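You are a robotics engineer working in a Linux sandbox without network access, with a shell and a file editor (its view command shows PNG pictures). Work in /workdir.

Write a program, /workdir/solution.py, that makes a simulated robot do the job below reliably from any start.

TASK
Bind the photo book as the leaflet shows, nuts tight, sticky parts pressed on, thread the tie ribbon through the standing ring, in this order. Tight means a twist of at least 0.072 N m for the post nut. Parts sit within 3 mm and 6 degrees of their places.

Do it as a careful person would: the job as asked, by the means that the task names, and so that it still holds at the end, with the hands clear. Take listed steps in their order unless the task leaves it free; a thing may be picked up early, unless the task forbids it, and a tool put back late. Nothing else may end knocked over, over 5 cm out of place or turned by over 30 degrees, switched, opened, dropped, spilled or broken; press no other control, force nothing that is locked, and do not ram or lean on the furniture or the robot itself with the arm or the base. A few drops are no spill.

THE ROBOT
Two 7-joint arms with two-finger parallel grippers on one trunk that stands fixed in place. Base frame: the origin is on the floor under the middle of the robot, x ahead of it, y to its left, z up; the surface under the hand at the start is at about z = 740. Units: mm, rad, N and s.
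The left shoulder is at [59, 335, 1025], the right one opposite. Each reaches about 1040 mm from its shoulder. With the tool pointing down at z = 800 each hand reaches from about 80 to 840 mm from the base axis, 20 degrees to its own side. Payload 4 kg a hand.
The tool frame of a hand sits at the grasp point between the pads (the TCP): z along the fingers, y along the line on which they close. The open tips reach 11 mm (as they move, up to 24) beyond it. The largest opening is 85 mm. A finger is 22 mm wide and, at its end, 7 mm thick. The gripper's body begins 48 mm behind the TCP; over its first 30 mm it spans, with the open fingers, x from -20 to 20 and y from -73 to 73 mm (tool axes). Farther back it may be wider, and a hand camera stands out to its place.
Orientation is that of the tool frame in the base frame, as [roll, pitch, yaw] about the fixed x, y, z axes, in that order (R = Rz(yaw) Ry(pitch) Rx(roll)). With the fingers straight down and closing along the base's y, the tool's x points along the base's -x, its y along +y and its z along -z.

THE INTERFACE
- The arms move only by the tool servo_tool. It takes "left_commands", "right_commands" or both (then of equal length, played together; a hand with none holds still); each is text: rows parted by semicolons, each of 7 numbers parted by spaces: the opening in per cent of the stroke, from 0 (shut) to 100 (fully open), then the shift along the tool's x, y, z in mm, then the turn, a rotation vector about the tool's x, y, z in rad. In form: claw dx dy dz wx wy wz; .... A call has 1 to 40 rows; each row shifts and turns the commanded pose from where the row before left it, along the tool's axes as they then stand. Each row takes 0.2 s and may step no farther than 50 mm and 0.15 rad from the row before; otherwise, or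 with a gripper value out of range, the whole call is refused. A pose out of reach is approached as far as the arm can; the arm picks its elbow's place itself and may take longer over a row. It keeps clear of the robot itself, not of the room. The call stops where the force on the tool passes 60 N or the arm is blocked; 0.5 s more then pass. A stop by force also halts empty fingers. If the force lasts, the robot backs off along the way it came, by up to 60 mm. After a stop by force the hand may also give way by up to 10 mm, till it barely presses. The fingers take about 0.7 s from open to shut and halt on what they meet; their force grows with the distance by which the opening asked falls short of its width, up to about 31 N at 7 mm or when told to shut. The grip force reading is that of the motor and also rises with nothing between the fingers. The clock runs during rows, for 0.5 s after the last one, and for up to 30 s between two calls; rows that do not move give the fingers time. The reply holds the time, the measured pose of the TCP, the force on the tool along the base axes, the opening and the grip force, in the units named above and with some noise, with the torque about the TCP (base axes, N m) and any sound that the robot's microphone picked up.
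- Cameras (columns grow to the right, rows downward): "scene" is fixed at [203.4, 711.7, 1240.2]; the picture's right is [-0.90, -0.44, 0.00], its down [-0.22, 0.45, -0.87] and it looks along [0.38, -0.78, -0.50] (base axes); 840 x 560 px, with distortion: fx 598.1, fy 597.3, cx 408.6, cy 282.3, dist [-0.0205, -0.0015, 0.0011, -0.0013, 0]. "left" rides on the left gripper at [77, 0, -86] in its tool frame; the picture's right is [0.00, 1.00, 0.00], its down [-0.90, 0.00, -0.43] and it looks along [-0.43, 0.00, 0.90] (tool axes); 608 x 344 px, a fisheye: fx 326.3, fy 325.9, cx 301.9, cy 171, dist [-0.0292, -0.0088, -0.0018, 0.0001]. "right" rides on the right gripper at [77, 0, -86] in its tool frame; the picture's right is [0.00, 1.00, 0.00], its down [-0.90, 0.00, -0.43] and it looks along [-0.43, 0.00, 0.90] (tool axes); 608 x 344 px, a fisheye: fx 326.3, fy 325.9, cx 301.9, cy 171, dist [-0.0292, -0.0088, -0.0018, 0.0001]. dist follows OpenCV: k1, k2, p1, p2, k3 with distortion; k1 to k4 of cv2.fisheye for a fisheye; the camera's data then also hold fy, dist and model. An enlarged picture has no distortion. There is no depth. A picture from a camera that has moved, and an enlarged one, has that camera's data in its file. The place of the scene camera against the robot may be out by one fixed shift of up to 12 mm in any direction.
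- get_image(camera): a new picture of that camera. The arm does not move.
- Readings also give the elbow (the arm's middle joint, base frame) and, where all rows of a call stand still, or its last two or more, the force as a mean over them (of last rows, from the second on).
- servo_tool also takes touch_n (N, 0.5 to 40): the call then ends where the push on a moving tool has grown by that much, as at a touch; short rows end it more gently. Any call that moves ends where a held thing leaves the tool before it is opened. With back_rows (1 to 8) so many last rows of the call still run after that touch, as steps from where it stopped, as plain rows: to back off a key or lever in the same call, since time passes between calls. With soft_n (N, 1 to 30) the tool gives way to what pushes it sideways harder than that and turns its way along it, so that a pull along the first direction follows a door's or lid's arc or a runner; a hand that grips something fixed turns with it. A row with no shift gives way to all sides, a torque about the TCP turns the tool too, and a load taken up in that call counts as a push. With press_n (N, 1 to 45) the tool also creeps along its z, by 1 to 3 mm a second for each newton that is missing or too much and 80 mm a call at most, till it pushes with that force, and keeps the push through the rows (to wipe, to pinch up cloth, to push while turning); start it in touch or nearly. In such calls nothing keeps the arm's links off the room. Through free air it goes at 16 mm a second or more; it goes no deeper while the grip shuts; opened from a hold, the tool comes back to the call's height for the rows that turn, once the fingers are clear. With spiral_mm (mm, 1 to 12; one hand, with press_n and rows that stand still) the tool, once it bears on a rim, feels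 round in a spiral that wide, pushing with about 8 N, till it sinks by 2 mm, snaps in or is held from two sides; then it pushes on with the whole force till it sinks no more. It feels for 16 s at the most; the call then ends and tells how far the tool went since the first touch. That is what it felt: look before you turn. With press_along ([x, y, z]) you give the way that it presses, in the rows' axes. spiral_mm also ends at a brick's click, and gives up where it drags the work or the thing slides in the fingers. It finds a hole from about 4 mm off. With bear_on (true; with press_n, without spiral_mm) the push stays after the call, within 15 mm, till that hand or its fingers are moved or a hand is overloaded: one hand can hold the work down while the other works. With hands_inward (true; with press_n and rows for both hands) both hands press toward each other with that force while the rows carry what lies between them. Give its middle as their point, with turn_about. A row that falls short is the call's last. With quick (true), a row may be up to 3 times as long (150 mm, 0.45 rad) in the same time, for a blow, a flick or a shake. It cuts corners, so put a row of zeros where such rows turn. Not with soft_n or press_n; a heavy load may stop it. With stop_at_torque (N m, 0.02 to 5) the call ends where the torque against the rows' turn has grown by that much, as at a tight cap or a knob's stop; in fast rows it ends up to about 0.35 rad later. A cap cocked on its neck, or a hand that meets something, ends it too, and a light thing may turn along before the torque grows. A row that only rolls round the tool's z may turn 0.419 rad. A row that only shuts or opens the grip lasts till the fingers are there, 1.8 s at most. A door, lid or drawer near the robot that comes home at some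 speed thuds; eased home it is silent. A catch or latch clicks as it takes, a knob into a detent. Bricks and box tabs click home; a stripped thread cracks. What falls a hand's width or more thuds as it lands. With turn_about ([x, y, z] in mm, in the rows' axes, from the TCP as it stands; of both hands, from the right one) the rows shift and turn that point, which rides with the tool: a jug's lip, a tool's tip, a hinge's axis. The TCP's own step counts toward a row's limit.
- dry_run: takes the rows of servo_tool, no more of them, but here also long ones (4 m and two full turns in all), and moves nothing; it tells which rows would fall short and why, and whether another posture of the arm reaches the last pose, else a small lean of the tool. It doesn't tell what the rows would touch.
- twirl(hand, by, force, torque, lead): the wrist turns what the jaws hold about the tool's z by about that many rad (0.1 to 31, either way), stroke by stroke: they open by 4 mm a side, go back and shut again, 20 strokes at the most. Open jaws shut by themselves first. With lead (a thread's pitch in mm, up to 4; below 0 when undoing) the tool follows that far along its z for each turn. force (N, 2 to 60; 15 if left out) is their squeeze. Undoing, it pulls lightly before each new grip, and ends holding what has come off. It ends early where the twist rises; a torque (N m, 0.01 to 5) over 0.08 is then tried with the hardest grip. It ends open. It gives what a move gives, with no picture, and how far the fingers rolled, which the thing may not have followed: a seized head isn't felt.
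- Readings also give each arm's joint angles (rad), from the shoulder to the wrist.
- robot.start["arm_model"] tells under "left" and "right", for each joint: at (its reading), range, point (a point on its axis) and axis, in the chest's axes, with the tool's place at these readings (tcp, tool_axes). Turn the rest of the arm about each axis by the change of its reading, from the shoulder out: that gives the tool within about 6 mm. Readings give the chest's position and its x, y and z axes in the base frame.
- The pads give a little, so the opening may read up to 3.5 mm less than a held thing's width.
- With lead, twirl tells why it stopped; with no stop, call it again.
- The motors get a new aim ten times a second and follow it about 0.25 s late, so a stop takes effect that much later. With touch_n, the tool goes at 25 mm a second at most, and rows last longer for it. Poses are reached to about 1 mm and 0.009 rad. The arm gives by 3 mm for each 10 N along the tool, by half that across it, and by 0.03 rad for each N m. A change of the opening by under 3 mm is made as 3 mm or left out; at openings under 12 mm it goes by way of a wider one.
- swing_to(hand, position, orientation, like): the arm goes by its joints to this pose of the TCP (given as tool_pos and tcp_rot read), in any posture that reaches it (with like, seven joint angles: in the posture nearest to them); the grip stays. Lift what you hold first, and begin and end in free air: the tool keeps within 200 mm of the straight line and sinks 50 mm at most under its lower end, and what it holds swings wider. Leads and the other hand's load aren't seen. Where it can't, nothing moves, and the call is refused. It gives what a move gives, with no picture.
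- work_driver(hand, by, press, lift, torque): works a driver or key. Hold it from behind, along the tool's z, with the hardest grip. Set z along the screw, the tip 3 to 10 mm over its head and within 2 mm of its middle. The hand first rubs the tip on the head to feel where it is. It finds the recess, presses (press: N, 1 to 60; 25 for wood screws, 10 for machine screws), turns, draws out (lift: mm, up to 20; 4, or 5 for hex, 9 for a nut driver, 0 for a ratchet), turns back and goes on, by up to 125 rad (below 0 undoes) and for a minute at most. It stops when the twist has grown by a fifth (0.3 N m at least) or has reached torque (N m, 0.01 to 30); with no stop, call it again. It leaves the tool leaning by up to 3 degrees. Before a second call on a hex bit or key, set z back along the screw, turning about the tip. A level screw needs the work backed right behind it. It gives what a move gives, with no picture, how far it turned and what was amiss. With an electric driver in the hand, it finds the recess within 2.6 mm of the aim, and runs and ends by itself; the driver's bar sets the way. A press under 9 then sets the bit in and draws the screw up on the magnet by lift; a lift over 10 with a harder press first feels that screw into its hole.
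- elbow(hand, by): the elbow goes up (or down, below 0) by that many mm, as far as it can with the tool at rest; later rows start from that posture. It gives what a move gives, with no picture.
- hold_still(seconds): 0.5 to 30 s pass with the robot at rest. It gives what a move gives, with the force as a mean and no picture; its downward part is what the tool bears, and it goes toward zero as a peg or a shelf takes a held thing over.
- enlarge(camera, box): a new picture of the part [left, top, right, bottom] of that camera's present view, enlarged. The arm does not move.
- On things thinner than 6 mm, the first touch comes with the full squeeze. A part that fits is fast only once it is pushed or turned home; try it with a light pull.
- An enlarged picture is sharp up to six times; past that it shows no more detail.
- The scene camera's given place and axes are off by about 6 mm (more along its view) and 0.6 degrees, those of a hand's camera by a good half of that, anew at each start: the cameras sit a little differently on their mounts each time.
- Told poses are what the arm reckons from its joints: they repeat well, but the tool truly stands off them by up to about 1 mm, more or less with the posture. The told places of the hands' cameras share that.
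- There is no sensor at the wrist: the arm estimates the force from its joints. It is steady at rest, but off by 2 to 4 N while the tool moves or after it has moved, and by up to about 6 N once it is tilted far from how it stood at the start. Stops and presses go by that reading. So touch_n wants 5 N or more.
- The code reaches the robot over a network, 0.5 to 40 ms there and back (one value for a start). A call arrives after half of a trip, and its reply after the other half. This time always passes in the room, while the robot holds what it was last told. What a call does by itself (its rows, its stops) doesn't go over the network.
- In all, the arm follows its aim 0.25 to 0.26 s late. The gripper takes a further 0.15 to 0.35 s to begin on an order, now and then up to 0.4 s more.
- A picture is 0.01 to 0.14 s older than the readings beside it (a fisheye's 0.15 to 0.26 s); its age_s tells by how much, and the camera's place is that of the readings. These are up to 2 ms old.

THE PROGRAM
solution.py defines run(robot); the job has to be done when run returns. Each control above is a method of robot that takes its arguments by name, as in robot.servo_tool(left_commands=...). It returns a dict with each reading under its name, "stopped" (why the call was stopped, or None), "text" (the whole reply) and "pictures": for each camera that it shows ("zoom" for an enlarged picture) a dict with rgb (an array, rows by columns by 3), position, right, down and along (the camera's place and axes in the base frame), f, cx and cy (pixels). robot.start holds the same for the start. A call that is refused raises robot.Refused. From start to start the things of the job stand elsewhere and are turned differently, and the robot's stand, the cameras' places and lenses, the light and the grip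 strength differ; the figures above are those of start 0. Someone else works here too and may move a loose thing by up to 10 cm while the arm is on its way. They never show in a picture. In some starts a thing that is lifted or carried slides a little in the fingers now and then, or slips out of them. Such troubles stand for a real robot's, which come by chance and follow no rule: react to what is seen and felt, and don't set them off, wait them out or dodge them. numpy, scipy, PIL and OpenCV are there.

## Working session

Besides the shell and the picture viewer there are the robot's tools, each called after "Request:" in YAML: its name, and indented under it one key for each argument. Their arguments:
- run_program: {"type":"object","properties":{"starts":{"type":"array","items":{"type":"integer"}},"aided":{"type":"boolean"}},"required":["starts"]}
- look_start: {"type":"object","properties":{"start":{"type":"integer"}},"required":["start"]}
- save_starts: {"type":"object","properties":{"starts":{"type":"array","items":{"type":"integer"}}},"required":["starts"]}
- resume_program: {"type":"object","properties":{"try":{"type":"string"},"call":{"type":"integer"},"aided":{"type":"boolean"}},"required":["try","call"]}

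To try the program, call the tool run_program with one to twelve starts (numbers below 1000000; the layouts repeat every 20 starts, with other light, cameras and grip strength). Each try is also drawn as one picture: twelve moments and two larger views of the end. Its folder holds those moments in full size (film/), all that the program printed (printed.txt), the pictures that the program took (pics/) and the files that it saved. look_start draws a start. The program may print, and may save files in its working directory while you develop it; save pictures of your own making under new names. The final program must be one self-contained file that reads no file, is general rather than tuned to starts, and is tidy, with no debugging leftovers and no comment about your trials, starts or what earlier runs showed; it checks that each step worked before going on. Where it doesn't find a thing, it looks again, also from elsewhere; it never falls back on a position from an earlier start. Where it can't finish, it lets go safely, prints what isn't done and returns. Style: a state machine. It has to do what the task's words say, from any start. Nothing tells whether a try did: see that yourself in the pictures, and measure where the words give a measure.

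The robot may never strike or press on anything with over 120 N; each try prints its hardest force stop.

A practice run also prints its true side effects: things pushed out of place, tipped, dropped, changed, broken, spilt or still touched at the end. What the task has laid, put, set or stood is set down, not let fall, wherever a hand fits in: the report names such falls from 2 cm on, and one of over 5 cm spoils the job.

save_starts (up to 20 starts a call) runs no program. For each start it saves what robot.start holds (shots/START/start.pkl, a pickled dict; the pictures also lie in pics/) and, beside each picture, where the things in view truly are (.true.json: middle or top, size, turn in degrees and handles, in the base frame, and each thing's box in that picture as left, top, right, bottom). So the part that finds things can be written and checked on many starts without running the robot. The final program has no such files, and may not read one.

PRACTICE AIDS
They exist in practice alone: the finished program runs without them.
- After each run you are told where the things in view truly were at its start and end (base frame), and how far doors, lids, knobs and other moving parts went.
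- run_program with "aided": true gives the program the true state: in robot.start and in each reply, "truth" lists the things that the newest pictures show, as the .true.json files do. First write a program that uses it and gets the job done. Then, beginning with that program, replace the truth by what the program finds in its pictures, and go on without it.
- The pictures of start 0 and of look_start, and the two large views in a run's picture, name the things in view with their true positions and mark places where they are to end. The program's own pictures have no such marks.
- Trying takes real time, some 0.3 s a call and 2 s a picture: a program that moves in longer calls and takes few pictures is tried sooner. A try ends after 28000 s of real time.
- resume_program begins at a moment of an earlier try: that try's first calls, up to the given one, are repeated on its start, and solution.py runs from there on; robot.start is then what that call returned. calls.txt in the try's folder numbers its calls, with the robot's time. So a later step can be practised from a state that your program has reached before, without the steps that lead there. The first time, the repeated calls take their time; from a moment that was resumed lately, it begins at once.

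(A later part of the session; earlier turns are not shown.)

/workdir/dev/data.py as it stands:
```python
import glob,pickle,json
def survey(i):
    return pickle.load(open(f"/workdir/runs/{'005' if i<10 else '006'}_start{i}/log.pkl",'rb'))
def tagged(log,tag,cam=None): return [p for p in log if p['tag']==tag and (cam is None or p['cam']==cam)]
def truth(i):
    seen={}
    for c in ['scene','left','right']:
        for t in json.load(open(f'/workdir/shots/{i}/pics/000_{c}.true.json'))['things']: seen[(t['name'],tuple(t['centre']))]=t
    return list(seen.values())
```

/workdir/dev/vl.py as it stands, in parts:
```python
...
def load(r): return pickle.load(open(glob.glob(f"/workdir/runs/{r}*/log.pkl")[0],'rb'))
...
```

```bash
cd /workdir && echo "### 95"; sed -n '/PARK_COVER/,/GREEN_TAG/p' runs/054_start95/out.txt | cut -c1-220; echo "### 31";  sed -n '/PARK_RING/,/GREEN_TAG/p;/8 HEART/,/WHITE_TAG/p' runs/054_start31/out.txt | cut -c1-220; echo "### 46"; sed -n '/PARK_RING/,/GREEN_TAG/p' runs/054_start46/out.txt | cut -c1-220; cat dev/x9.py
```

```text
### 95
== 2 PARK_COVER call 66 t 99.4 pic 14 laid 0 fail 0 00:02:33
    body [15, 16, 17] measure_cover/inspect 0.78 [ 525.8 -363.2  753.6] rpy [-6.3 -5.  46.3] tilt 8 0.2s
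    fit [15, 16, 17] measure_cover/inspect 0.90 [ 526.  -363.3  753.9] rpy [-4.7 -5.6 46. ] | moved [ 0.1 -0.2  0.3] rpy [ 1.5 -0.6 -0.3]
    hind [15, 16, 17] best 0 [0.8] 12.4s
    PEEL back cover [0.69 0.72 0.  ]
    fit [18] confirm/take 0.94 [ 526.  -363.6  753.9] rpy [   4.7    5.6 -134. ] | moved [0.2 0.2 0. ] rpy [ 0. -0.  0.]
    jaws right t 153.4 00:03:25 [ 551.6 -332.9  796.5] F [-1.7, -1.2, 2.9] w 42.5 g 20.4
    STOP play/go/lower/set_down touch [525.6, 83.8, 792.8] [-0.7, -2.1, 3.5]
    jaws right t 172.6 00:03:41 [525.6  83.8 792.8] F [-0.6, -2.0, 2.8] w 52.5 g 0.0
    fit [19] measure_laid/in_place 0.95 [525.8  39.2 754. ] rpy [ -0.   -0.1 -90.3] | moved [-0.3 -0.4  2. ] rpy [-0.  -0.1 -0.3]
    off [0.7 0.6 2. ] rpy [-0.  -0.1 -0.3]
== 3 PARK_RING call 106 t 178.5 pic 20 laid 0 fail 0 00:03:45
    body [21, 22, 23] measure_ring/inspect 0.89 [ 642.5 -205.1  757.8] rpy [   0.2    1.  -144.2] tilt 1 0.5s
    hind [21, 22, 23] best 2 [0.6 0.6 0.9 0.9] 2.0s
    PEEL standing ring [-0.96  0.28 -0.  ]
    jaws right t 234.2 00:04:36 [ 642.5 -205.3  791.1] F [0.9, 1.4, 3.2] w 17.5 g 20.7
    STOP play/go/lower/set_down touch [533.2, -36.8, 787.3] [-0.6, -0.1, 2.3]
    jaws right t 254.1 00:04:55 [533.2 -36.8 787.3] F [-0.6, -0.2, 1.4] w 27.2 g 0.1
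    body [25, 26, 27] measure_ring/inspect 0.90 [533.5 -36.8 753. ] rpy [-1.  -0.   0.1] tilt 1 0.4s
== 4 GREEN_TAG call 160 t 290.3 pic 28 laid 0 fail 0 00:05:18
### 31
== 3 PARK_RING call 102 t 192.1 pic 20 laid 0 fail 0 00:04:39
    body [21, 22, 23] measure_ring/inspect 0.82 [ 636.6 -439.3  756.3] rpy [ 0.3  0.3 75.2] tilt 0 0.3s
    hind [21, 22, 23] best 2 [1.1 1.1 1.3 1.3] 1.5s
    PEEL standing ring [-0.53 -0.85  0.  ]
    jaws right t 246.3 00:05:22 [ 636.6 -439.1  788.4] F [0.1, 0.5, 1.6] w 17.9 g 18.5
    STOP play/go/lower/set_down touch [531.1, -136.9, 786.1] [-0.1, -0.6, 0.7]
    jaws right t 265.4 00:05:37 [ 531.1 -136.9  786.1] F [0.0, -0.6, -0.3] w 28.1 g 0.1
    body [25, 26, 27] measure_ring/inspect 0.95 [ 530.  -137.2  754.5] rpy [-0.5  0.3  1. ] tilt 1 0.3s
== 4 GREEN_TAG call 153 t 301.6 pic 28 laid 0 fail 0 00:06:01
== 8 HEART call 260 t 453.2 pic 42 laid 0 fail 0 00:08:32
    fit [42] inspect/find 0.96 [ 468.2 -340.4  753.7] rpy [  0.   -0.  -89.1] | moved [-0.1  0.3  1.7] rpy [ 0.  -0.   0.3]
    fit [43] confirm/take 1.00 [ 468.4 -341.   753.7] rpy [  0.   -0.  -89.8] | moved [0.6 0.2 0. ] rpy [ 0.  -0.  -0.6]
    jaws right t 468.6 00:08:51 [ 467.6 -341.1  777.7] F [-0.1, 0.8, -0.3] w 25.5 g 17.4
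    STOP play/go/move/carry stopped in row 16 (right hand): the held thing left the tool; the commanded pose is now the measured one [605.9, -122.8, 833.2] [-0.4, 0.2, -1.2]
While sticking on the heart: the right arm was stopped on its way.
    jaws right t 476.1 00:09:03 [ 605.7 -122.8  833.1] F [-0.5, 0.7, -1.2] w 29.9 g 0.1
== 9 HEART call 276 t 477.8 pic 44 laid 0 fail 1 00:09:05
    fit [44] measure_laid/in_place 0.29 [635.9 -84.  793.4] rpy [ -0.   -0.  -83.7] | moved [-0.3 -0.8 -0.1] rpy [-0.  -0.   1.2]
    fit [47] inspect/find 0.98 [ 572.1 -146.1  751.6] rpy [ 0.  -0.  94.9] | moved [-0.1  0.3 -0.4] rpy [ 0.  -0.   0.4]
    fit [48, 49, 50] measure_flat/inspect 0.89 [ 572.  -147.5  751.2] rpy [ 1.4  0.4 95.1] | moved [ 0.1 -0.7  0.2] rpy [-5.4  0.4  0.5]
    hind [48, 49, 50] best 1 [ 1.2 11.4] 2.2s
    fit [51] confirm/take 0.94 [ 572.3 -147.1  751.2] rpy [ 1.4  0.4 95.3] | moved [ 0.3 -0.4 -0. ] rpy [-0.  -0.   0.2]
    jaws right t 546.9 00:10:24 [ 569.1 -147.5  775.9] F [-0.2, -0.3, 2.3] w 29.9 g 16.9
    jaws right t 566.0 00:10:38 [ 472.4 -340.   774.8] F [-0.5, -0.2, 0.0] w 39.6 g 0.1
    fit [52] inspect/find 0.97 [ 467.3 -339.6  753.4] rpy [  0.  -0. -90.] | moved [-0.2  0.4 -0.3] rpy [ 0.  -0.  -0.6]
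    fit [53, 54, 55] measure_flat/inspect 0.93 [ 467.2 -341.   753. ] rpy [  2.1  -0.2 -90.2] | moved [ 0.  -0.   0.7] rpy [ 2.1 -0.2  0.9]
    hind [53, 54, 55] best 0 [0.  0.8] 1.9s
    fit [56] confirm/take 0.98 [ 467.7 -340.2  753.1] rpy [  2.1  -0.2 -90.5] | moved [-0.8  0.5  0. ] rpy [-0.   0.  -0.4]
    jaws right t 635.9 00:11:20 [ 466.6 -340.9  776.5] F [0.3, -0.5, -1.0] w 25.5 g 17.3
    jaws right t 649.9 00:11:30 [632.5 -82.6 818.4] F [-0.5, -0.1, -0.4] w 31.5 g 0.0
    fit [57] measure_laid/in_place 1.00 [630.2 -82.2 792.6] rpy [ -0.    0.  -88.4] | moved [-0.1  0.4 -0.8] rpy [-0.   0.  -0.7]
    off [-0.1 -2.6 -0.8] rpy [-0.   0.   0.8]
While sticking on the heart: the heart does not lie in its place.
    jaws right t 657.5 00:11:40 [ 632.5 -114.7  886.4] F [0.3, 0.0, 1.1] w 84.9 g 0.0
== 10 HEART call 369 t 659.2 pic 58 laid 0 fail 2 00:11:41
    fit [58] measure_laid/in_place 0.99 [630.3 -82.2 793. ] rpy [  0.1  -0.  -88.4] | moved [-0.1 -0.4 -0.5] rpy [ 0.1 -0.  -0.6]
    off [-0.1 -2.4 -0.5] rpy [ 0.1 -0.   0.8]
    fit [59] inspect/find 0.97 [630.5 -82.1 792.5] rpy [  0.   -0.  -88.5] | moved [-0.1  0.3 -0.5] rpy [ 0.  -0.  -0.8]
    fit [60, 61, 62] measure_flat/inspect 0.90 [630.3 -83.3 792.2] rpy [  2.2   0.3 -88.4] | moved [-0.  -0.   0.1] rpy [2.3 6.  1. ]
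    hind [60, 61, 62] best 0 [2.  2.7] 2.2s
    fit [63] confirm/take 1.00 [630.7 -82.3 792.2] rpy [  2.2   0.3 -89. ] | moved [-1.   0.4  0. ] rpy [-0.  -0.  -0.7]
    jaws right t 713.7 00:12:18 [629.6 -81.6 817.5] F [-1.5, -0.6, 2.2] w 25.5 g 18.0
    jaws right t 724.6 00:12:26 [632.6 -81.7 820.2] F [0.6, 0.5, 0.2] w 31.5 g 0.0
    fit [64] measure_laid/in_place 1.00 [631.4 -82.7 792.7] rpy [  0.   -0.  -88.2] | moved [ 0.4 -0.4 -0.8] rpy [ 0. -0.  1.]
    off [ 0.4 -1.4 -0.8] rpy [ 0. -0.  1.]
    STOP play/go/lower/push touch [633.3, -82.0, 820.8] [-0.1, -0.3, 0.6]
    push right t 754.0 00:12:50 [633.5 -81.9 820.8] F [-1.0, -0.8, 0.7] w 0.0 g 29.4
    fit [65] measure_laid/in_place 0.30 [636.2 -84.  793.4] rpy [ -0.    0.  -84.3] | moved [-0.2 -0.5 -0.1] rpy [-0.   0.   2.1]
== 11 WHITE_TAG call 436 t 760.0 pic 66 laid 0 fail 0 00:12:55
### 46
== 3 PARK_RING call 105 t 183.6 pic 20 laid 0 fail 0 00:04:17
    body [21, 22, 23] measure_ring/inspect 0.68 [ 371.4 -179.6  756.2] rpy [  -0.7   -1.8 -166.2] tilt 2 0.5s
    hind [21, 22, 23] best 2 [0.7 0.7 1.3 1.3] 2.3s
    PEEL standing ring [-0.4  -0.92  0.  ]
    jaws right t 240.5 00:05:10 [ 372.  -179.6  788.6] F [0.7, 0.6, -0.6] w 18.0 g 23.6
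    STOP play/go/lower/set_down touch [433.2, -88.3, 785.0] [0.9, -0.3, 0.9]
    jaws right t 261.8 00:05:29 [433.2 -88.3 785.1] F [1.0, -0.3, 0.6] w 27.9 g 0.0
    body [25, 26, 27] measure_ring/inspect 0.84 [433.3 -88.1 752.4] rpy [ 1.7  1.  90.3] tilt 2 0.4s
== 4 GREEN_TAG call 159 t 298.6 pic 28 laid 0 fail 0 00:05:51
# peel experiments on layout 15; other starts do the whole job
VARIANT = [None]
_run = run
def run(robot):
    VARIANT[0] = KEYS.get(round(robot.start["pictures"]["scene"]["f"], 1))
    return _run(robot)
def _lift(hand, part, pose):
    v = VARIANT[0]
    way = -pose[:3, 0] * (1, 1, 0) if part is BACK_COVER else np.array([-1.0, 0, 0])
    way = unit(way); pivot = apply(pose, (-54, 0, 0)) if part is BACK_COVER else place(pose) + 15 * way
    axis, start = np.cross(UP, way), hand.pose
    up, angle = {15: (0.7, 35), 35: (6, 45), 55: (2.5, 20), 75: (0, 0)}[v]
    hand.look(part.middle(pose), part.radius + 25, "gripped")
    if angle:
        hand.go(raised(start, up), pace=2)
        ok = hand.go(*[raised(swung(start, pivot, axis * math.radians(a)), up) for a in np.linspace(0, angle, 15)[1:]], pace=3, touch_n=8)
        state(hand, "tilted %s" % ok); hand.look(part.middle(pose), part.radius + 25, "tilted")
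        hand.go(raised(hand.pose, 35), pace=5); hand.wait(); hand.look(part.middle(pose) + 35 * UP, part.radius + 25, "lifted")
        hand.go(raised(start, 45), pace=10)
    else:
        hand.go(*[raised(swung(start, place(pose), UP * math.radians(a)), 0) for a in (5, -5, 0)], pace=3)
        hand.play(hand.rows([raised(start, 45)], 150), quick=True); hand.forget_aim()
    hand.wait(); hand.look(part.middle(pose) + 45 * UP, part.radius + 25, "level")
_take = Hand.take
def _take2(self, sighting, grip):
    if VARIANT[0] is None: return _take(self, sighting, grip)
    move = self.move
    def _m(*t, pace=40.0):
        if pace == 8 and self.part is not None: return _lift(self, self.part, self.pose @ self.hold)
        return move(*t, pace=pace)
    self.move = _m
    try: _take(self, sighting, grip)
    finally: del self.move
Hand.take = _take2
_nut = Job.park_nut
def _park_nut(self):
    if VARIANT[0] is None: return _nut(self)
    self.right.watch(self.board(self.right), 150, 300, -QUARTER); return State.DONE
Job.park_nut = _park_nut
KEYS = {482.5: 15, 539.3: 35, 544.0: 55, 482.6: 75}
```

```bash
cd /workdir && echo "### 33"; sed -n '/GREEN_TAG/,/HEART/p' runs/054_start33/out.txt | cut -c1-220; echo "### 72";  sed -n '/GREEN_TAG/,/BACK_COVER/p' runs/054_start72/out.txt | cut -c1-220; echo "### 74"; sed -n '/WHITE_TAG/,/ RING/p' runs/054_start74/out.txt | cut -c1-220;  echo "### 57"; sed -n '/WHITE_TAG/,/ RING/p' runs/054_start57/out.txt | cut -c1-220
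```

```text
### 33
== 4 GREEN_TAG call 157 t 288.4 pic 28 laid 0 fail 0 00:05:14
    fit [28] measure_jig/green_tag 0.96 [535.3  54.8 790. ] rpy [  0.    0.  -90.2] | moved [-0.1  0.1 -0. ] rpy [0. 0. 0.]
    fit [28] measure_jig/green_tag 0.97 [535.3  54.8 790. ] rpy [  0.    0.  -90.2] | moved [ 0.  0. -0.] rpy [ 0.  0. -0.]
    fit [30] inspect/find 1.00 [ 452.3 -287.3  755. ] rpy [ -0.   -0.  -90.2] | moved [ 0.5 -0.1  3. ] rpy [-0.  -0.   0.9]
    fit [31] confirm/take 1.00 [ 452.5 -286.8  755. ] rpy [  0.   -0.  -90.2] | moved [-0.5  0.2 -0. ] rpy [ 0.  0. -0.]
    jaws right t 312.7 00:05:38 [ 453.1 -314.6  774.9] F [-0.5, 0.0, 2.9] w 40.0 g 17.6
    fit [32] regauge/put_in_recess 0.79 [535.6   9.7 805.4] rpy [  0.1  -0.4 -89.8] | moved [-0.1  0.8  0.5] rpy [ 0.1 -0.4  0.4]
    fit [32] regauge/put_in_recess 0.79 [535.6   9.7 805.4] rpy [  0.1  -0.4 -89.8] | moved [-0.1  0.8  0.5] rpy [ 0.1 -0.4  0.4]
    jaws right t 328.6 00:05:54 [534.7 -18.3 808.1] F [0.3, 1.3, 1.3] w 46.5 g 0.1
    fit [33] measure_laid/in_place 1.00 [534.7   9.5 789.6] rpy [  0.   -1.8 -89.6] | moved [-0.2 -0.4  0.9] rpy [ 0.  -1.8  0.6]
    off [-0.2 -0.4  0.9] rpy [ 0.  -1.8  0.6]
== 5 BACK_COVER call 192 t 334.5 pic 34 laid 0 fail 0 00:05:59
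    fit [34] measure_jig/back_cover 0.94 [535.1  54.5 790. ] rpy [  0.    0.  -90.2] | moved [ 0.3 -0.1 -0. ] rpy [0. 0. 0.]
    fit [34] measure_jig/back_cover 0.98 [535.2  54.5 789.8] rpy [  0.    0.  -90.2] | moved [ 0.   0.  -0.2] rpy [ 0.  0. -0.]
    fit [35] confirm/take 0.96 [424.1  88.2 753.1] rpy [  0.   0. -91.] | moved [-0.2 -0.9  0. ] rpy [ 0. -0. -0.]
    jaws right t 358.5 00:06:18 [424.9 132.1 791.3] F [-0.2, -1.2, 2.9] w 42.3 g 29.0
    fit [36] regauge/put_between_guides 0.89 [535.1  54.1 810.2] rpy [  0.1  -0.1 -89.9] | moved [ 0.3 -0.2 -0.1] rpy [ 0.  -0.2  0.1]
    fit [36] regauge/put_between_guides 0.72 [535.1  60.  810.2] rpy [ -0.   -0.1 -90. ] | moved [-0.1 -0.2 -0.1] rpy [-0.1 -0.2  0. ]
    jaws right t 371.9 00:06:35 [535.4  98.8 830.6] F [-0.1, 0.3, 0.8] w 54.1 g 0.1
    fit [37] measure_laid/in_place 0.88 [535.9  55.2 791. ] rpy [  0.2  -0.2 -90.2] | moved [ 0.3 -0.2  1. ] rpy [ 0.2 -0.2 -0.1]
    off [-0.7  0.8  1. ] rpy [ 0.2 -0.2 -0.1]
== 6 PRESS_COVER call 220 t 388.2 pic 38 laid 0 fail 0 00:06:49
    STOP play/go/lower/push touch [535.0, 24.3, 816.9] [0.5, -0.8, 3.3]
    push right t 410.7 00:07:15 [535.4  24.5 816.9] F [1.5, 0.8, 2.7] w 0.0 g 19.9
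    fit [38] measure_laid/book 0.95 [535.7  55.3 790.9] rpy [  0.1  -0.3 -90.2] | moved [ 0.2 -0.4  0.9] rpy [ 0.1 -0.3 -0. ]
    fit [39] measure_tag_head 0.95 [534.8   9.4 788.7] rpy [  0.   -0.  -89.5] | moved [-0.4 -0.2  0. ] rpy [ 0.  -0.   0.7]
    off [-0.4 -0.2  0. ] rpy [ 0.  -0.   0.7]
    jaws right t 429.9 00:07:36 [535.1 -18.9 809.7] F [-1.2, 0.2, 2.2] w 40.0 g 17.5
    jaws right t 432.6 00:07:38 [535.1 -18.9 809.7] F [-0.5, 0.7, 0.8] w 46.5 g 0.0
== 7 TRIM_TAG call 256 t 434.5 pic 40 laid 0 fail 0 00:07:40
    fit [40] measure_jig/trim_tag 0.94 [535.4  54.8 790. ] rpy [  0.    0.  -90.1] | moved [-0.3  0.3 -0. ] rpy [0. 0. 0.]
    fit [40] measure_jig/trim_tag 0.97 [535.5  54.8 789.8] rpy [  0.    0.  -90.1] | moved [-0.   0.  -0.2] rpy [0. 0. 0.]
    fit [41] measure_tag_head/trim_tag 0.97 [535.6   9.2 788.7] rpy [  0.   -0.  -89.8] | moved [ 0.1 -0.8  0. ] rpy [ 0. -0.  2.]
    off [0.1 0.2 0. ] rpy [ 0.  -0.   0.3]
== 8 HEART call 263 t 441.2 pic 42 laid 0 fail 0 00:07:46
### 72
== 7 GREEN_TAG call 295 t 625.6 pic 52 laid 0 fail 0 00:09:52
    fit [52] measure_jig/green_tag 0.94 [484.8 -44.6 790. ] rpy [  0.   -0.  -90.1] | moved [ 0.2 -0.1 -0. ] rpy [ 0. -0. -0.]
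    fit [52] measure_jig/green_tag 0.94 [484.8 -44.6 789.8] rpy [  0.   -0.  -90.1] | moved [-0.   0.  -0.2] rpy [ 0. -0.  0.]
    fit [54] inspect/find 0.96 [ 397.7 -375.3  756.3] rpy [  0.   -0.  -87.6] | moved [0.3 0.2 4.3] rpy [ 0.  -0.   0.1]
    fit [55, 56, 57] measure_flat/inspect 0.90 [ 397.6 -375.1  754.6] rpy [  0.2  -0.4 -87.6] | moved [0.1 0.1 0.7] rpy [ 0.2 -0.4  0.1]
    hind [55, 56, 57] best 0 [0.  0.8 0.8] 3.9s
    fit [58] confirm/take 0.81 [ 397.5 -374.7  754.6] rpy [  0.2  -0.4 -87.6] | moved [-0.4 -0.1  0. ] rpy [ 0. -0.  0.]
    jaws right t 693.1 00:10:47 [ 398.3 -402.8  775.4] F [-0.8, -0.5, 1.3] w 40.2 g 16.3
    fit [59] regauge/put_in_recess 0.96 [484.4 -89.5 806.4] rpy [ -0.2  -0.2 -90.4] | moved [-1.  -0.8  1.3] rpy [-0.2 -0.2 -0.1]
    fit [59] regauge/put_in_recess 0.96 [484.4 -89.5 806.4] rpy [ -0.2  -0.2 -90.4] | moved [-0.5 -0.8  1.3] rpy [-0.2 -0.2 -0.1]
    jaws right t 709.6 00:11:04 [ 484.4 -119.4  805.8] F [0.3, -0.6, 0.2] w 46.4 g 0.1
    fit [60] measure_laid/in_place 1.00 [485.6 -91.3 791.2] rpy [  0.6  -1.8 -90.7] | moved [ 0.1 -0.1  2.5] rpy [ 0.6 -1.8 -0.6]
    off [1.1 0.9 2.5] rpy [ 0.6 -1.8 -0.6]
While laying the green tag in the jig: the green tag does not lie in its place.
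    jaws right t 717.0 00:11:10 [ 485.5 -123.1  879. ] F [-0.9, -1.1, 0.9] w 85.0 g 0.1
== 8 GREEN_TAG call 348 t 718.8 pic 61 laid 0 fail 1 00:11:11
    fit [61] measure_jig/green_tag 0.93 [484.6 -44.6 790. ] rpy [  0.   -0.  -90.1] | moved [ 0.  -0.1 -0. ] rpy [ 0. -0. -0.]
    fit [61] measure_jig/green_tag 0.93 [484.6 -44.6 789.7] rpy [  0.   -0.  -90.1] | moved [-0.   0.  -0.3] rpy [ 0. -0.  0.]
    fit [62] measure_laid/in_place 1.00 [485.6 -91.2 791.1] rpy [  0.6  -1.6 -90.7] | moved [0.1 0.  2.5] rpy [ 0.6 -1.6 -0.6]
    off [1.1 1.  2.5] rpy [ 0.6 -1.6 -0.6]
    fit [63] inspect/find 0.96 [485.6 -91.3 791.4] rpy [  0.   -0.  -90.7] | moved [-0.5  0.   0.3] rpy [ 0.  -0.   0.4]
    fit [64, 65, 66] measure_flat/inspect 0.92 [485.6 -91.4 790. ] rpy [  1.5  -0.3 -90.7] | moved [-0.1 -0.   0.2] rpy [ 1.5 -0.3  0.4]
    hind [64, 65, 66] best 0 [0.  0.8 4.6] 4.1s
    fit [67] confirm/take 0.82 [485.5 -90.8 789.9] rpy [  1.5  -0.3 -90.7] | moved [-0.6 -0.1  0. ] rpy [ 0.  -0.  -0.1]
    STOP play/wait/jaws/close_on stopped in row 1 (right hand): the held thing left the tool; the commanded pose is now the measured one [485.0, -118.3, 812.0] [0.6, -1.1, 0.0]
    jaws right t 779.3 00:11:59 [ 484.8 -118.2  812. ] F [0.6, -1.0, -0.2] w 36.3 g 0.0
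While laying the green tag in the jig: the jaws have not closed on the green tag.
    jaws right t 781.1 00:12:00 [ 484.8 -118.2  812. ] F [0.6, -1.0, -0.4] w 44.5 g 0.1
== 9 GREEN_TAG call 384 t 782.9 pic 68 laid 0 fail 2 00:12:01
    fit [68] measure_jig/green_tag 0.93 [485.6 -44.1 790. ] rpy [  0.   -0.  -89.7] | moved [ 1.  -0.6 -0. ] rpy [ 0.  -0.  -0.5]
    fit [68] measure_jig/green_tag 0.93 [485.6 -44.1 789.9] rpy [  0.   -0.  -89.7] | moved [-0.   0.  -0.1] rpy [ 0. -0.  0.]
    fit [69] measure_laid/in_place 1.00 [485.9 -90.6 790.4] rpy [  0.1  -1.8 -86.4] | moved [0.1 0.1 1.7] rpy [ 0.1 -1.8  0.4]
    off [1.  0.1 1.7] rpy [ 0.1 -1.8  3.3]
== 10 BACK_COVER call 392 t 791.6 pic 70 laid 0 fail 0 00:12:08
### 74
== 12 WHITE_TAG call 454 t 859.4 pic 70 laid 0 fail 0 00:13:09
    fit [70] inspect/find 0.89 [ 314.9 -281.7  755.9] rpy [ -0.   -0.  -90.8] | moved [0.3 0.3 3.9] rpy [-0.  -0.   0.3]
    fit [71] confirm/take 0.91 [ 314.7 -281.2  755.9] rpy [ -0.    0.  -90.8] | moved [-0.4 -0.2 -0. ] rpy [-0.  0. -0.]
    STOP play/wait/jaws/close_on stopped in row 1 (right hand): the held thing left the tool; the commanded pose is now the measured one [314.9, -304.2, 777.3] [1.8, 0.4, 0.6]
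    jaws right t 875.6 00:13:21 [ 314.9 -304.2  777.3] F [1.8, 0.4, 0.6] w 36.7 g 0.0
While sticking on the white tag: the jaws have not closed on the white tag.
    jaws right t 877.5 00:13:22 [ 314.7 -304.2  777.3] F [0.0, 0.5, -2.3] w 43.6 g 0.1
== 13 WHITE_TAG call 468 t 879.2 pic 72 laid 0 fail 1 00:13:23
    fit [72] measure_laid/in_place 0.54 [ 484.1 -140.4  791.2] rpy [  0.5  -0.1 -89.4] | moved [ 0.3  1.  -1.1] rpy [ 0.5 -0.1 -2. ]
    off [ 1.2 -1.  -1.1] rpy [ 0.5 -0.1  0.8]
    STOP play/go/lower/push touch [484.4, -127.0, 816.2] [0.8, -0.3, -1.2]
    push right t 905.4 00:13:43 [ 484.3 -127.1  816.2] F [0.2, 0.2, -1.9] w 0.0 g 14.5
    fit [73] measure_laid/in_place 0.54 [ 484.9 -140.5  791. ] rpy [ -0.3  -0.  -90.6] | moved [ 0.3 -1.2 -1.2] rpy [-0.3 -0.   3.8]
    off [ 1.2 -0.2 -1.2] rpy [-0.3 -0.  -0.5]
== 14 RING call 492 t 911.0 pic 74 laid 0 fail 0 00:13:47
### 57
== 10 WHITE_TAG call 336 t 541.1 pic 51 laid 0 fail 0 00:09:42
    fit [51] inspect/find 0.87 [ 505.7 -149.8  755.5] rpy [  0.   -0.  -93.4] | moved [ 0.3 -0.2  3.5] rpy [ 0.  -0.  -0.5]
    fit [52, 53, 54] measure_flat/inspect 0.91 [ 505.7 -150.3  754.5] rpy [ -1.1   0.5 -93.4] | moved [-0.1 -0.1  0.8] rpy [-1.1  0.5 -0.6]
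    hind [52, 53, 54] best 2 [0.8 1.  2.5] 5.1s
    fit [55] confirm/take 0.88 [ 505.7 -150.4  754.5] rpy [ -1.1   0.5 -93.3] | moved [0.1 0.  0. ] rpy [ 0.  -0.   0.1]
    jaws right t 600.5 00:10:36 [ 508.5 -124.7  774.8] F [1.2, -0.8, -0.7] w 39.9 g 20.8
    STOP play/go/lower/set_down touch [575.3, 66.7, 774.2] [0.1, -1.3, 1.3]
    jaws right t 612.0 00:10:46 [575.3  66.7 774.2] F [0.1, -1.4, 0.8] w 50.2 g 0.1
    fit [56] inspect/find 0.91 [574.8  41.4 753. ] rpy [ -0.  -0. -90.] | moved [0.5 0.2 1. ] rpy [-0.  -0.  -0.6]
    fit [57] confirm/take 0.93 [575.  42. 753.] rpy [ -0.  -0. -90.] | moved [-0.7  0.2  0. ] rpy [-0. -0. -0.]
    jaws right t 634.0 00:11:02 [575.3  19.4 775.8] F [0.1, -1.0, 2.9] w 37.2 g 2.6
    STOP play/go/move/take stopped in row 3 (right hand): the held thing left the tool; the commanded pose is now the measured one [576.0, 19.5, 794.6] [1.7, -1.1, -1.6]
While sticking on the white tag: the right arm was stopped on its way.
    STOP play/go/lower/set_down touch [575.0, 18.9, 776.3] [0.1, -2.8, 1.2]
    jaws right t 645.0 00:11:08 [575.   18.9 776.3] F [0.6, -2.5, 0.2] w 46.0 g 0.1
== 11 WHITE_TAG call 391 t 646.8 pic 58 laid 0 fail 1 00:11:09
    fit [58] measure_laid/in_place 0.52 [683.8 -39.9 792.4] rpy [  0.3   0.5 -89.8] | moved [-0.2  0.6 -2. ] rpy [ 0.3  0.5 -1. ]
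    off [-0.2 -0.4 -2. ] rpy [0.3 0.5 0.4]
    STOP play/go/lower/push touch [683.9, -26.8, 816.6] [1.1, -1.5, -0.1]
    push right t 677.2 00:11:38 [684.2 -26.7 816.4] F [1.0, -0.9, -0.2] w 0.0 g 12.1
    fit [59] measure_laid/in_place 0.52 [684.1 -40.  792.3] rpy [  0.4   0.3 -89.4] | moved [-0.   0.9 -2. ] rpy [ 0.4  0.3 -2.1]
    off [-0.1 -0.1 -2. ] rpy [0.4 0.3 0.8]
== 12 RING call 418 t 683.1 pic 60 laid 0 fail 0 00:11:43
```

```bash
cd /workdir && for s in 15 35 55 75; do echo "## $s"; sed -n '/PARK_COVER/,$p' runs/053_start$s/out.txt | grep -v "^    fit\|hind" | cut -c1-170; done; python dev/vm.py 054_start95,054_start31 5 400 15 16 17 18 19 21 22 23 24 25
```

```text
## 15
== 2 PARK_COVER call 66 t 99.8 pic 14 laid 0 fail 0 18:48:25
    body [15, 16, 17] measure_cover/inspect 0.93 [ 525.3 -362.9  753.5] rpy [   6.2    4.8 -133.9] tilt 8 0.3s
    jaws right t 152.8 18:49:14 [ 550.9 -330.4  796.3] F [-0.9, 1.9, 2.3] w 42.7 g 17.9
    tilted True right t 157.2 18:49:20 [ 567.7 -313.5  798.5] F [-0.7, -0.3, 1.2] w 42.7 g 17.5
    STOP play/go/lower/set_down touch [524.4, 84.8, 791.4] [-0.2, 1.1, 1.9]
    jaws right t 174.9 18:49:37 [524.4  84.8 791.4] F [0.1, 1.1, 1.6] w 52.5 g 0.1
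    off [-0.1 -0.2  0.3] rpy [ 0.  -0.1 -0.1]
== 3 PARK_RING call 113 t 180.9 pic 24 laid 0 fail 0 18:49:42
    body [25, 26, 27] measure_ring/inspect 0.92 [ 641.4 -204.9  757.5] rpy [  0.5  -0.1 -54.4] tilt 1 1.0s
    jaws right t 237.7 18:50:27 [ 641.9 -205.5  790. ] F [-2.0, 1.2, 1.3] w 17.8 g 19.1
    tilted True right t 242.2 18:50:33 [ 620.6 -206.2  793.5] F [-1.1, 2.2, 1.4] w 17.8 g 19.7
    STOP play/go/lower/set_down touch [532.9, -37.8, 785.2] [-0.6, 0.9, 1.6]
    jaws right t 261.2 18:50:54 [532.9 -37.9 785.2] F [-0.7, 1.0, 1.3] w 28.0 g 0.0
    body [33, 34, 35] measure_ring/inspect 0.97 [532.  -37.5 752.7] rpy [  0.   -0.5 -90.4] tilt 0 1.1s
== 4 PARK_NUT call 174 t 298.0 pic 36 laid 0 fail 0 18:51:20
END DONE
## 35
== 2 PARK_COVER call 66 t 99.0 pic 14 laid 0 fail 0 18:47:52
    body [15, 16, 17] measure_cover/inspect 0.91 [ 526.5 -362.8  753.6] rpy [-6.3 -4.9 46.2] tilt 8 0.2s
    jaws right t 152.0 18:48:37 [ 551.7 -331.8  796.1] F [-1.8, 0.2, 3.3] w 42.5 g 27.8
    tilted True right t 157.1 18:48:43 [ 572.  -310.1  800.4] F [0.2, -2.8, 2.9] w 42.5 g 27.8
    STOP play/go/lower/set_down touch [525.5, 84.5, 791.0] [-0.1, -0.1, 2.7]
    jaws right t 175.0 18:49:00 [525.5  84.5 791. ] F [-0.3, -0.4, 2.1] w 53.2 g 0.0
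    off [ 0.8 -0.2  0.7] rpy [ 0.   0.1 -0.7]
== 3 PARK_RING call 113 t 180.9 pic 24 laid 0 fail 0 18:49:04
    body [25, 26, 27] measure_ring/inspect 0.93 [ 642.7 -204.8  757.9] rpy [ 0.2 -1.2 35.5] tilt 1 0.5s
    jaws right t 237.5 18:49:47 [ 641.4 -204.8  789.7] F [-0.4, -2.1, 2.3] w 18.0 g 19.1
    tilted True right t 242.3 18:49:53 [ 614.3 -205.7  796.8] F [1.2, -1.7, 3.0] w 18.0 g 18.0
    STOP play/go/lower/set_down touch [533.6, -35.7, 789.1] [0.8, -0.6, 3.5]
    jaws right t 260.7 18:50:18 [533.6 -35.6 789.1] F [0.7, -0.6, 2.9] w 28.0 g 0.0
    body [33, 34, 35] measure_ring/inspect 0.92 [533.3 -36.  757.3] rpy [-0.1 -6.6 90.8] tilt 7 0.6s
== 4 PARK_NUT call 174 t 296.8 pic 36 laid 0 fail 0 18:50:43
END DONE
## 55
== 2 PARK_COVER call 66 t 99.8 pic 14 laid 0 fail 0 18:48:26
    body [15, 16, 17] measure_cover/inspect 0.93 [ 526.3 -363.9  755. ] rpy [-6.1 -4.9 46.5] tilt 8 0.2s
    jaws right t 154.3 18:49:16 [ 551.6 -332.   797.4] F [0.6, -0.3, 0.7] w 42.5 g 32.6
    tilted True right t 158.9 18:49:21 [ 560.5 -321.2  801.8] F [1.1, 0.0, 1.7] w 42.5 g 32.1
    STOP swing/travel/carry/set_down stopped (right hand): the held thing left the tool; the commanded pose is now the measured one [528.1, 76.6, 898.4] [-1.3, 0.4, -0.6]
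    SOUND swing/travel/carry/set_down heard: thud
While laying out the back cover: the back cover has slipped from the fingers.
    jaws right t 172.4 18:49:36 [526.8  81.9 809.8] F [0.7, 1.5, -0.5] w 42.8 g 0.1
== 3 PARK_COVER call 107 t 174.1 pic 23 laid 0 fail 1 18:49:37
    off [-5.4 -5.1 -1.1] rpy [ 0.1 -0.  -0. ]
    body [24, 25, 26] measure_cover/inspect 0.94 [531.9  26.5 753.2] rpy [ -0.5   0.  -95.3] tilt 1 0.3s
    jaws right t 229.9 18:50:25 [537.1  70.6 791.7] F [-0.2, 1.3, 1.3] w 42.5 g 31.6
    tilted True right t 234.6 18:50:30 [538.8  85.  794.9] F [-0.3, 0.3, 0.9] w 42.5 g 32.3
    STOP play/go/lower/set_down touch [526.2, 84.6, 792.0] [0.5, 0.9, 1.0]
    jaws right t 248.1 18:50:44 [526.2  84.6 792. ] F [0.5, 0.9, 0.4] w 53.3 g 0.1
    off [-0.6  1.   1. ] rpy [ 0.  -0.1 -0.1]
== 4 PARK_RING call 154 t 254.0 pic 33 laid 0 fail 0 18:50:50
    body [34, 35, 36] measure_ring/inspect 0.94 [ 642.8 -205.8  758.3] rpy [  0.3  -0.4 -54.2] tilt 1 1.3s
    jaws right t 310.4 18:51:33 [ 642.4 -205.6  790.3] F [0.9, -0.7, 0.4] w 18.0 g 18.9
    tilted True right t 315.1 18:51:39 [ 630.5 -204.8  796.7] F [1.4, 0.6, 1.2] w 18.0 g 19.2
    STOP play/go/lower/set_down touch [533.9, -38.2, 789.5] [0.1, 0.4, 2.1]
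    jaws right t 332.4 18:52:01 [533.9 -38.2 789.5] F [0.4, 0.3, 1.9] w 27.9 g 0.1
    body [42, 43, 44] measure_ring/inspect 0.91 [533.2 -38.2 757.7] rpy [-0.1 -5.6 88.8] tilt 6 0.5s
== 5 PARK_NUT call 215 t 368.6 pic 45 laid 0 fail 0 18:52:23
END DONE
## 75
== 2 PARK_COVER call 66 t 100.0 pic 14 laid 0 fail 0 18:48:20
    body [15, 16, 17] measure_cover/inspect 0.94 [ 525.4 -361.9  754.2] rpy [   5.5    4.9 -133.7] tilt 7 0.2s
    jaws right t 155.0 18:49:12 [ 550.5 -329.9  796.6] F [0.4, 0.5, -0.1] w 42.4 g 20.7
    STOP play/go/lower/set_down touch [524.3, 85.5, 793.3] [0.8, 1.1, 1.2]
    jaws right t 170.2 18:49:29 [524.3  85.5 793.3] F [0.9, 1.1, 1.1] w 52.4 g 0.1
    off [-0.4  0.1  3.2] rpy [ 0.5 -0.1 -0.6]
While laying out the back cover: the back cover does not lie in its place.
    jaws right t 177.8 18:49:34 [523.6   8.9 843.7] F [-0.6, 1.4, 2.0] w 85.2 g 0.1
== 3 PARK_COVER call 111 t 179.5 pic 22 laid 0 fail 1 18:49:35
    off [-0.3  0.3  3.1] rpy [ 0.5 -0.1 -0.6]
    body [23, 24, 25] measure_cover/inspect 0.95 [524.1  41.4 754.2] rpy [-0.4 -0.1 89.6] tilt 0 0.2s
    jaws right t 236.8 18:50:25 [524.9  85.6 793.8] F [0.3, 0.1, 1.4] w 42.4 g 20.7
    STOP play/go/lower/set_down touch [524.7, 85.8, 794.0] [-0.6, -0.5, 0.6]
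    jaws right t 248.4 18:50:38 [524.7  85.9 794. ] F [-0.5, -0.2, 0.3] w 52.4 g 0.1
    off [-0.5  0.9  3. ] rpy [ 0.5 -0.  -0.1]
While laying out the back cover: the back cover does not lie in its place.
    jaws right t 256.1 18:50:44 [523.5   9.4 843.9] F [0.6, 1.9, 1.2] w 85.2 g 0.0
== 4 PARK_COVER call 157 t 257.9 pic 30 laid 0 fail 2 18:50:45
    off [-0.4  0.7  3.1] rpy [ 0.5 -0.1 -0.1]
    body [31, 32, 33] measure_cover/inspect 0.88 [524.6  41.6 754.1] rpy [-1.  -0.3 90.1] tilt 1 0.4s
    jaws right t 314.8 18:51:33 [525.2  85.3 793.4] F [0.5, 1.0, 1.2] w 42.4 g 20.8
    STOP play/go/lower/set_down touch [524.2, 85.7, 793.5] [0.8, 1.2, 1.1]
    jaws right t 327.0 18:51:45 [524.3  85.7 793.5] F [1.4, 0.8, 0.5] w 52.4 g 0.0
    off [-0.1  0.1  3.1] rpy [ 0.5 -0.1 -0.2]
While laying out the back cover: the back cover does not lie in its place.
    jaws right t 334.5 18:51:50 [525.1   9.2 843.6] F [1.4, 0.9, 3.0] w 85.2 g 0.1
== 5 PARK_COVER call 203 t 336.3 pic 38 laid 0 fail 3 18:51:51
    off [-0.5  0.2  3.1] rpy [ 0.5 -0.  -0.2]
    body [39, 40, 41] measure_cover/inspect 0.96 [523.9  41.6 754.3] rpy [-0.4 -0.2 90. ] tilt 0 0.2s
    jaws right t 393.7 18:52:34 [524.6  85.7 793.2] F [0.5, 0.7, 1.5] w 42.4 g 20.4
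    STOP play/go/lower/set_down touch [524.4, 85.3, 793.3] [1.2, 0.3, 1.3]
    jaws right t 406.7 18:52:47 [524.5  85.3 793.4] F [1.3, 0.4, 0.9] w 52.4 g 0.1
    off [0.8 0.5 2.9] rpy [ 0.4  0.  -0.1]
== 6 PARK_RING call 246 t 412.8 pic 46 laid 0 fail 0 18:52:51
    body [47, 48, 49] measure_ring/inspect 0.91 [ 641.8 -203.9  757.7] rpy [-0.3 -1.1 35.8] tilt 1 0.4s
    jaws right t 470.3 18:53:30 [ 640.9 -204.3  790.5] F [0.4, 0.7, 0.2] w 18.0 g 21.0
    STOP play/go/lower/set_down touch [530.7, -35.8, 790.0] [2.2, 0.6, 0.6]
    jaws right t 485.5 18:53:48 [530.7 -35.9 790. ] F [2.0, 0.9, -0.4] w 28.0 g 0.0
    body [53, 54, 55] measure_ring/inspect 0.90 [530.5 -35.3 757.6] rpy [ -0.3   8.1 -90.4] tilt 8 0.4s
== 7 PARK_NUT call 302 t 522.0 pic 56 laid 0 fail 0 18:54:12
END DONE
```

View /workdir/tmp/a.png

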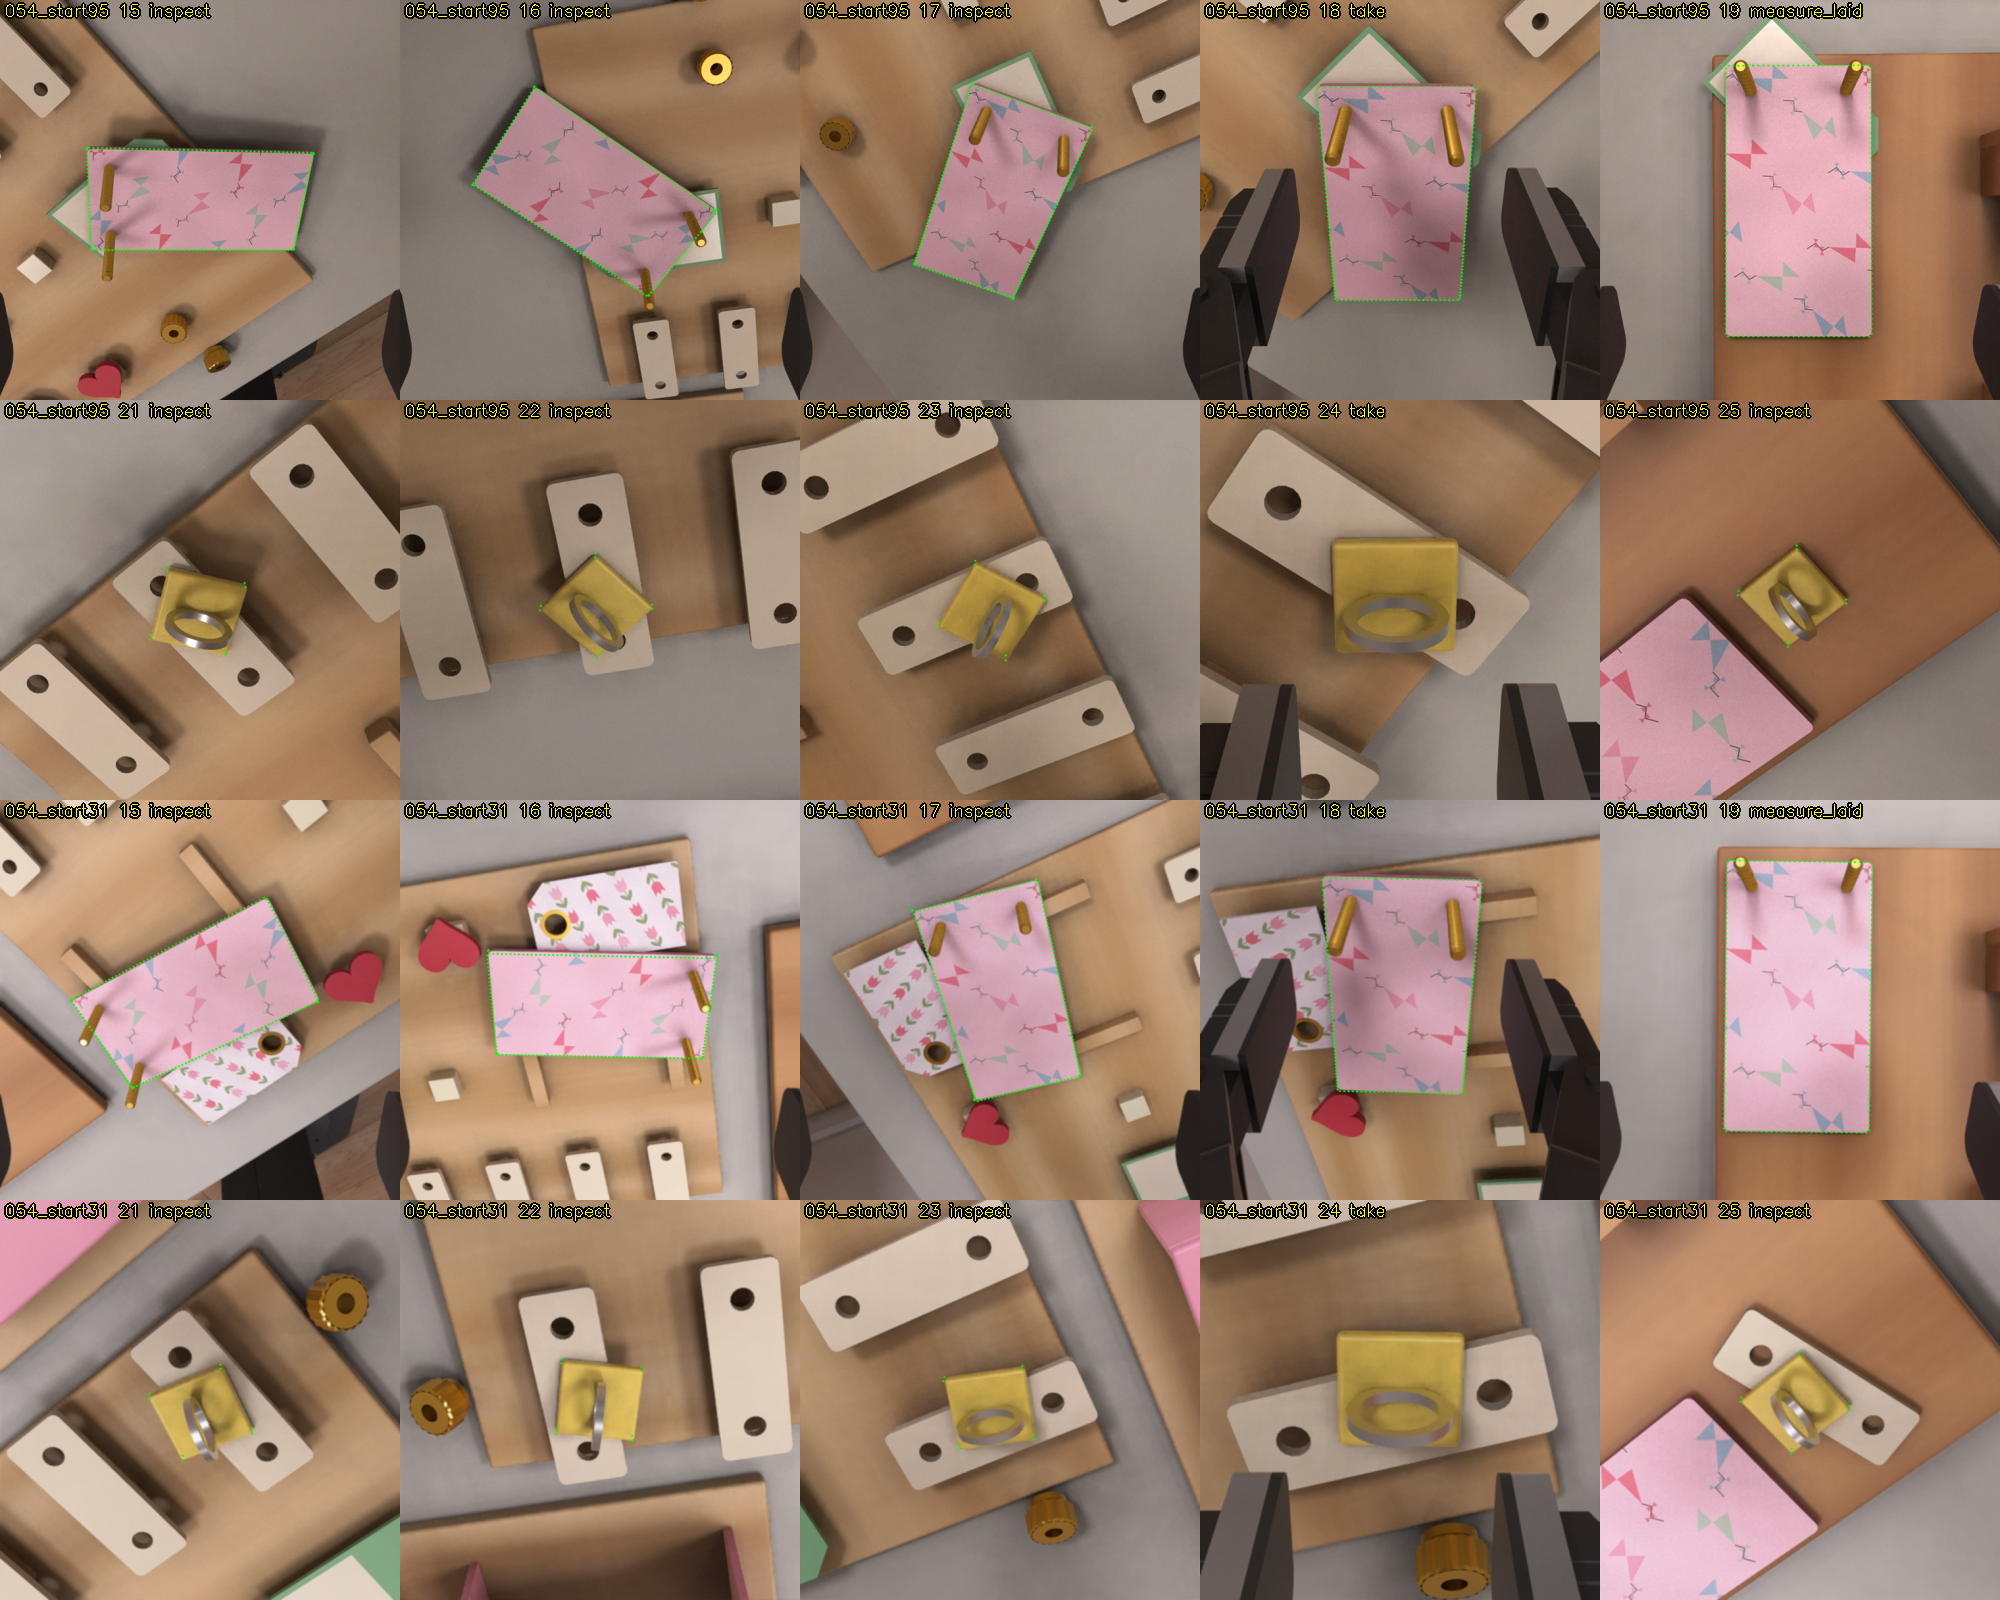

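```bash
cd /workdir && python dev/vm.py 054_start31,054_start95,054_start33 4 480 29 30 45 46 65 66 >/dev/null 2>&1; python - <<'P'
exec(open('/workdir/dev/lib.py').read())
import pickle
ims=[]
for r,ids in (('054_start31',(29,45,47,57)),('054_start95',(29,30,31,32)),('054_start33',(57,62,65,66))):
    L=pickle.load(open(f'runs/{r}/log.pkl','rb'))
    ims.append(np.hstack([cv2.resize(cv2.imdecode(L[i]['jpg'],1),(480,480)) for i in ids]))
cv2.imwrite('tmp/a.png',np.vstack(ims))
P
```

```text
(no output)
```

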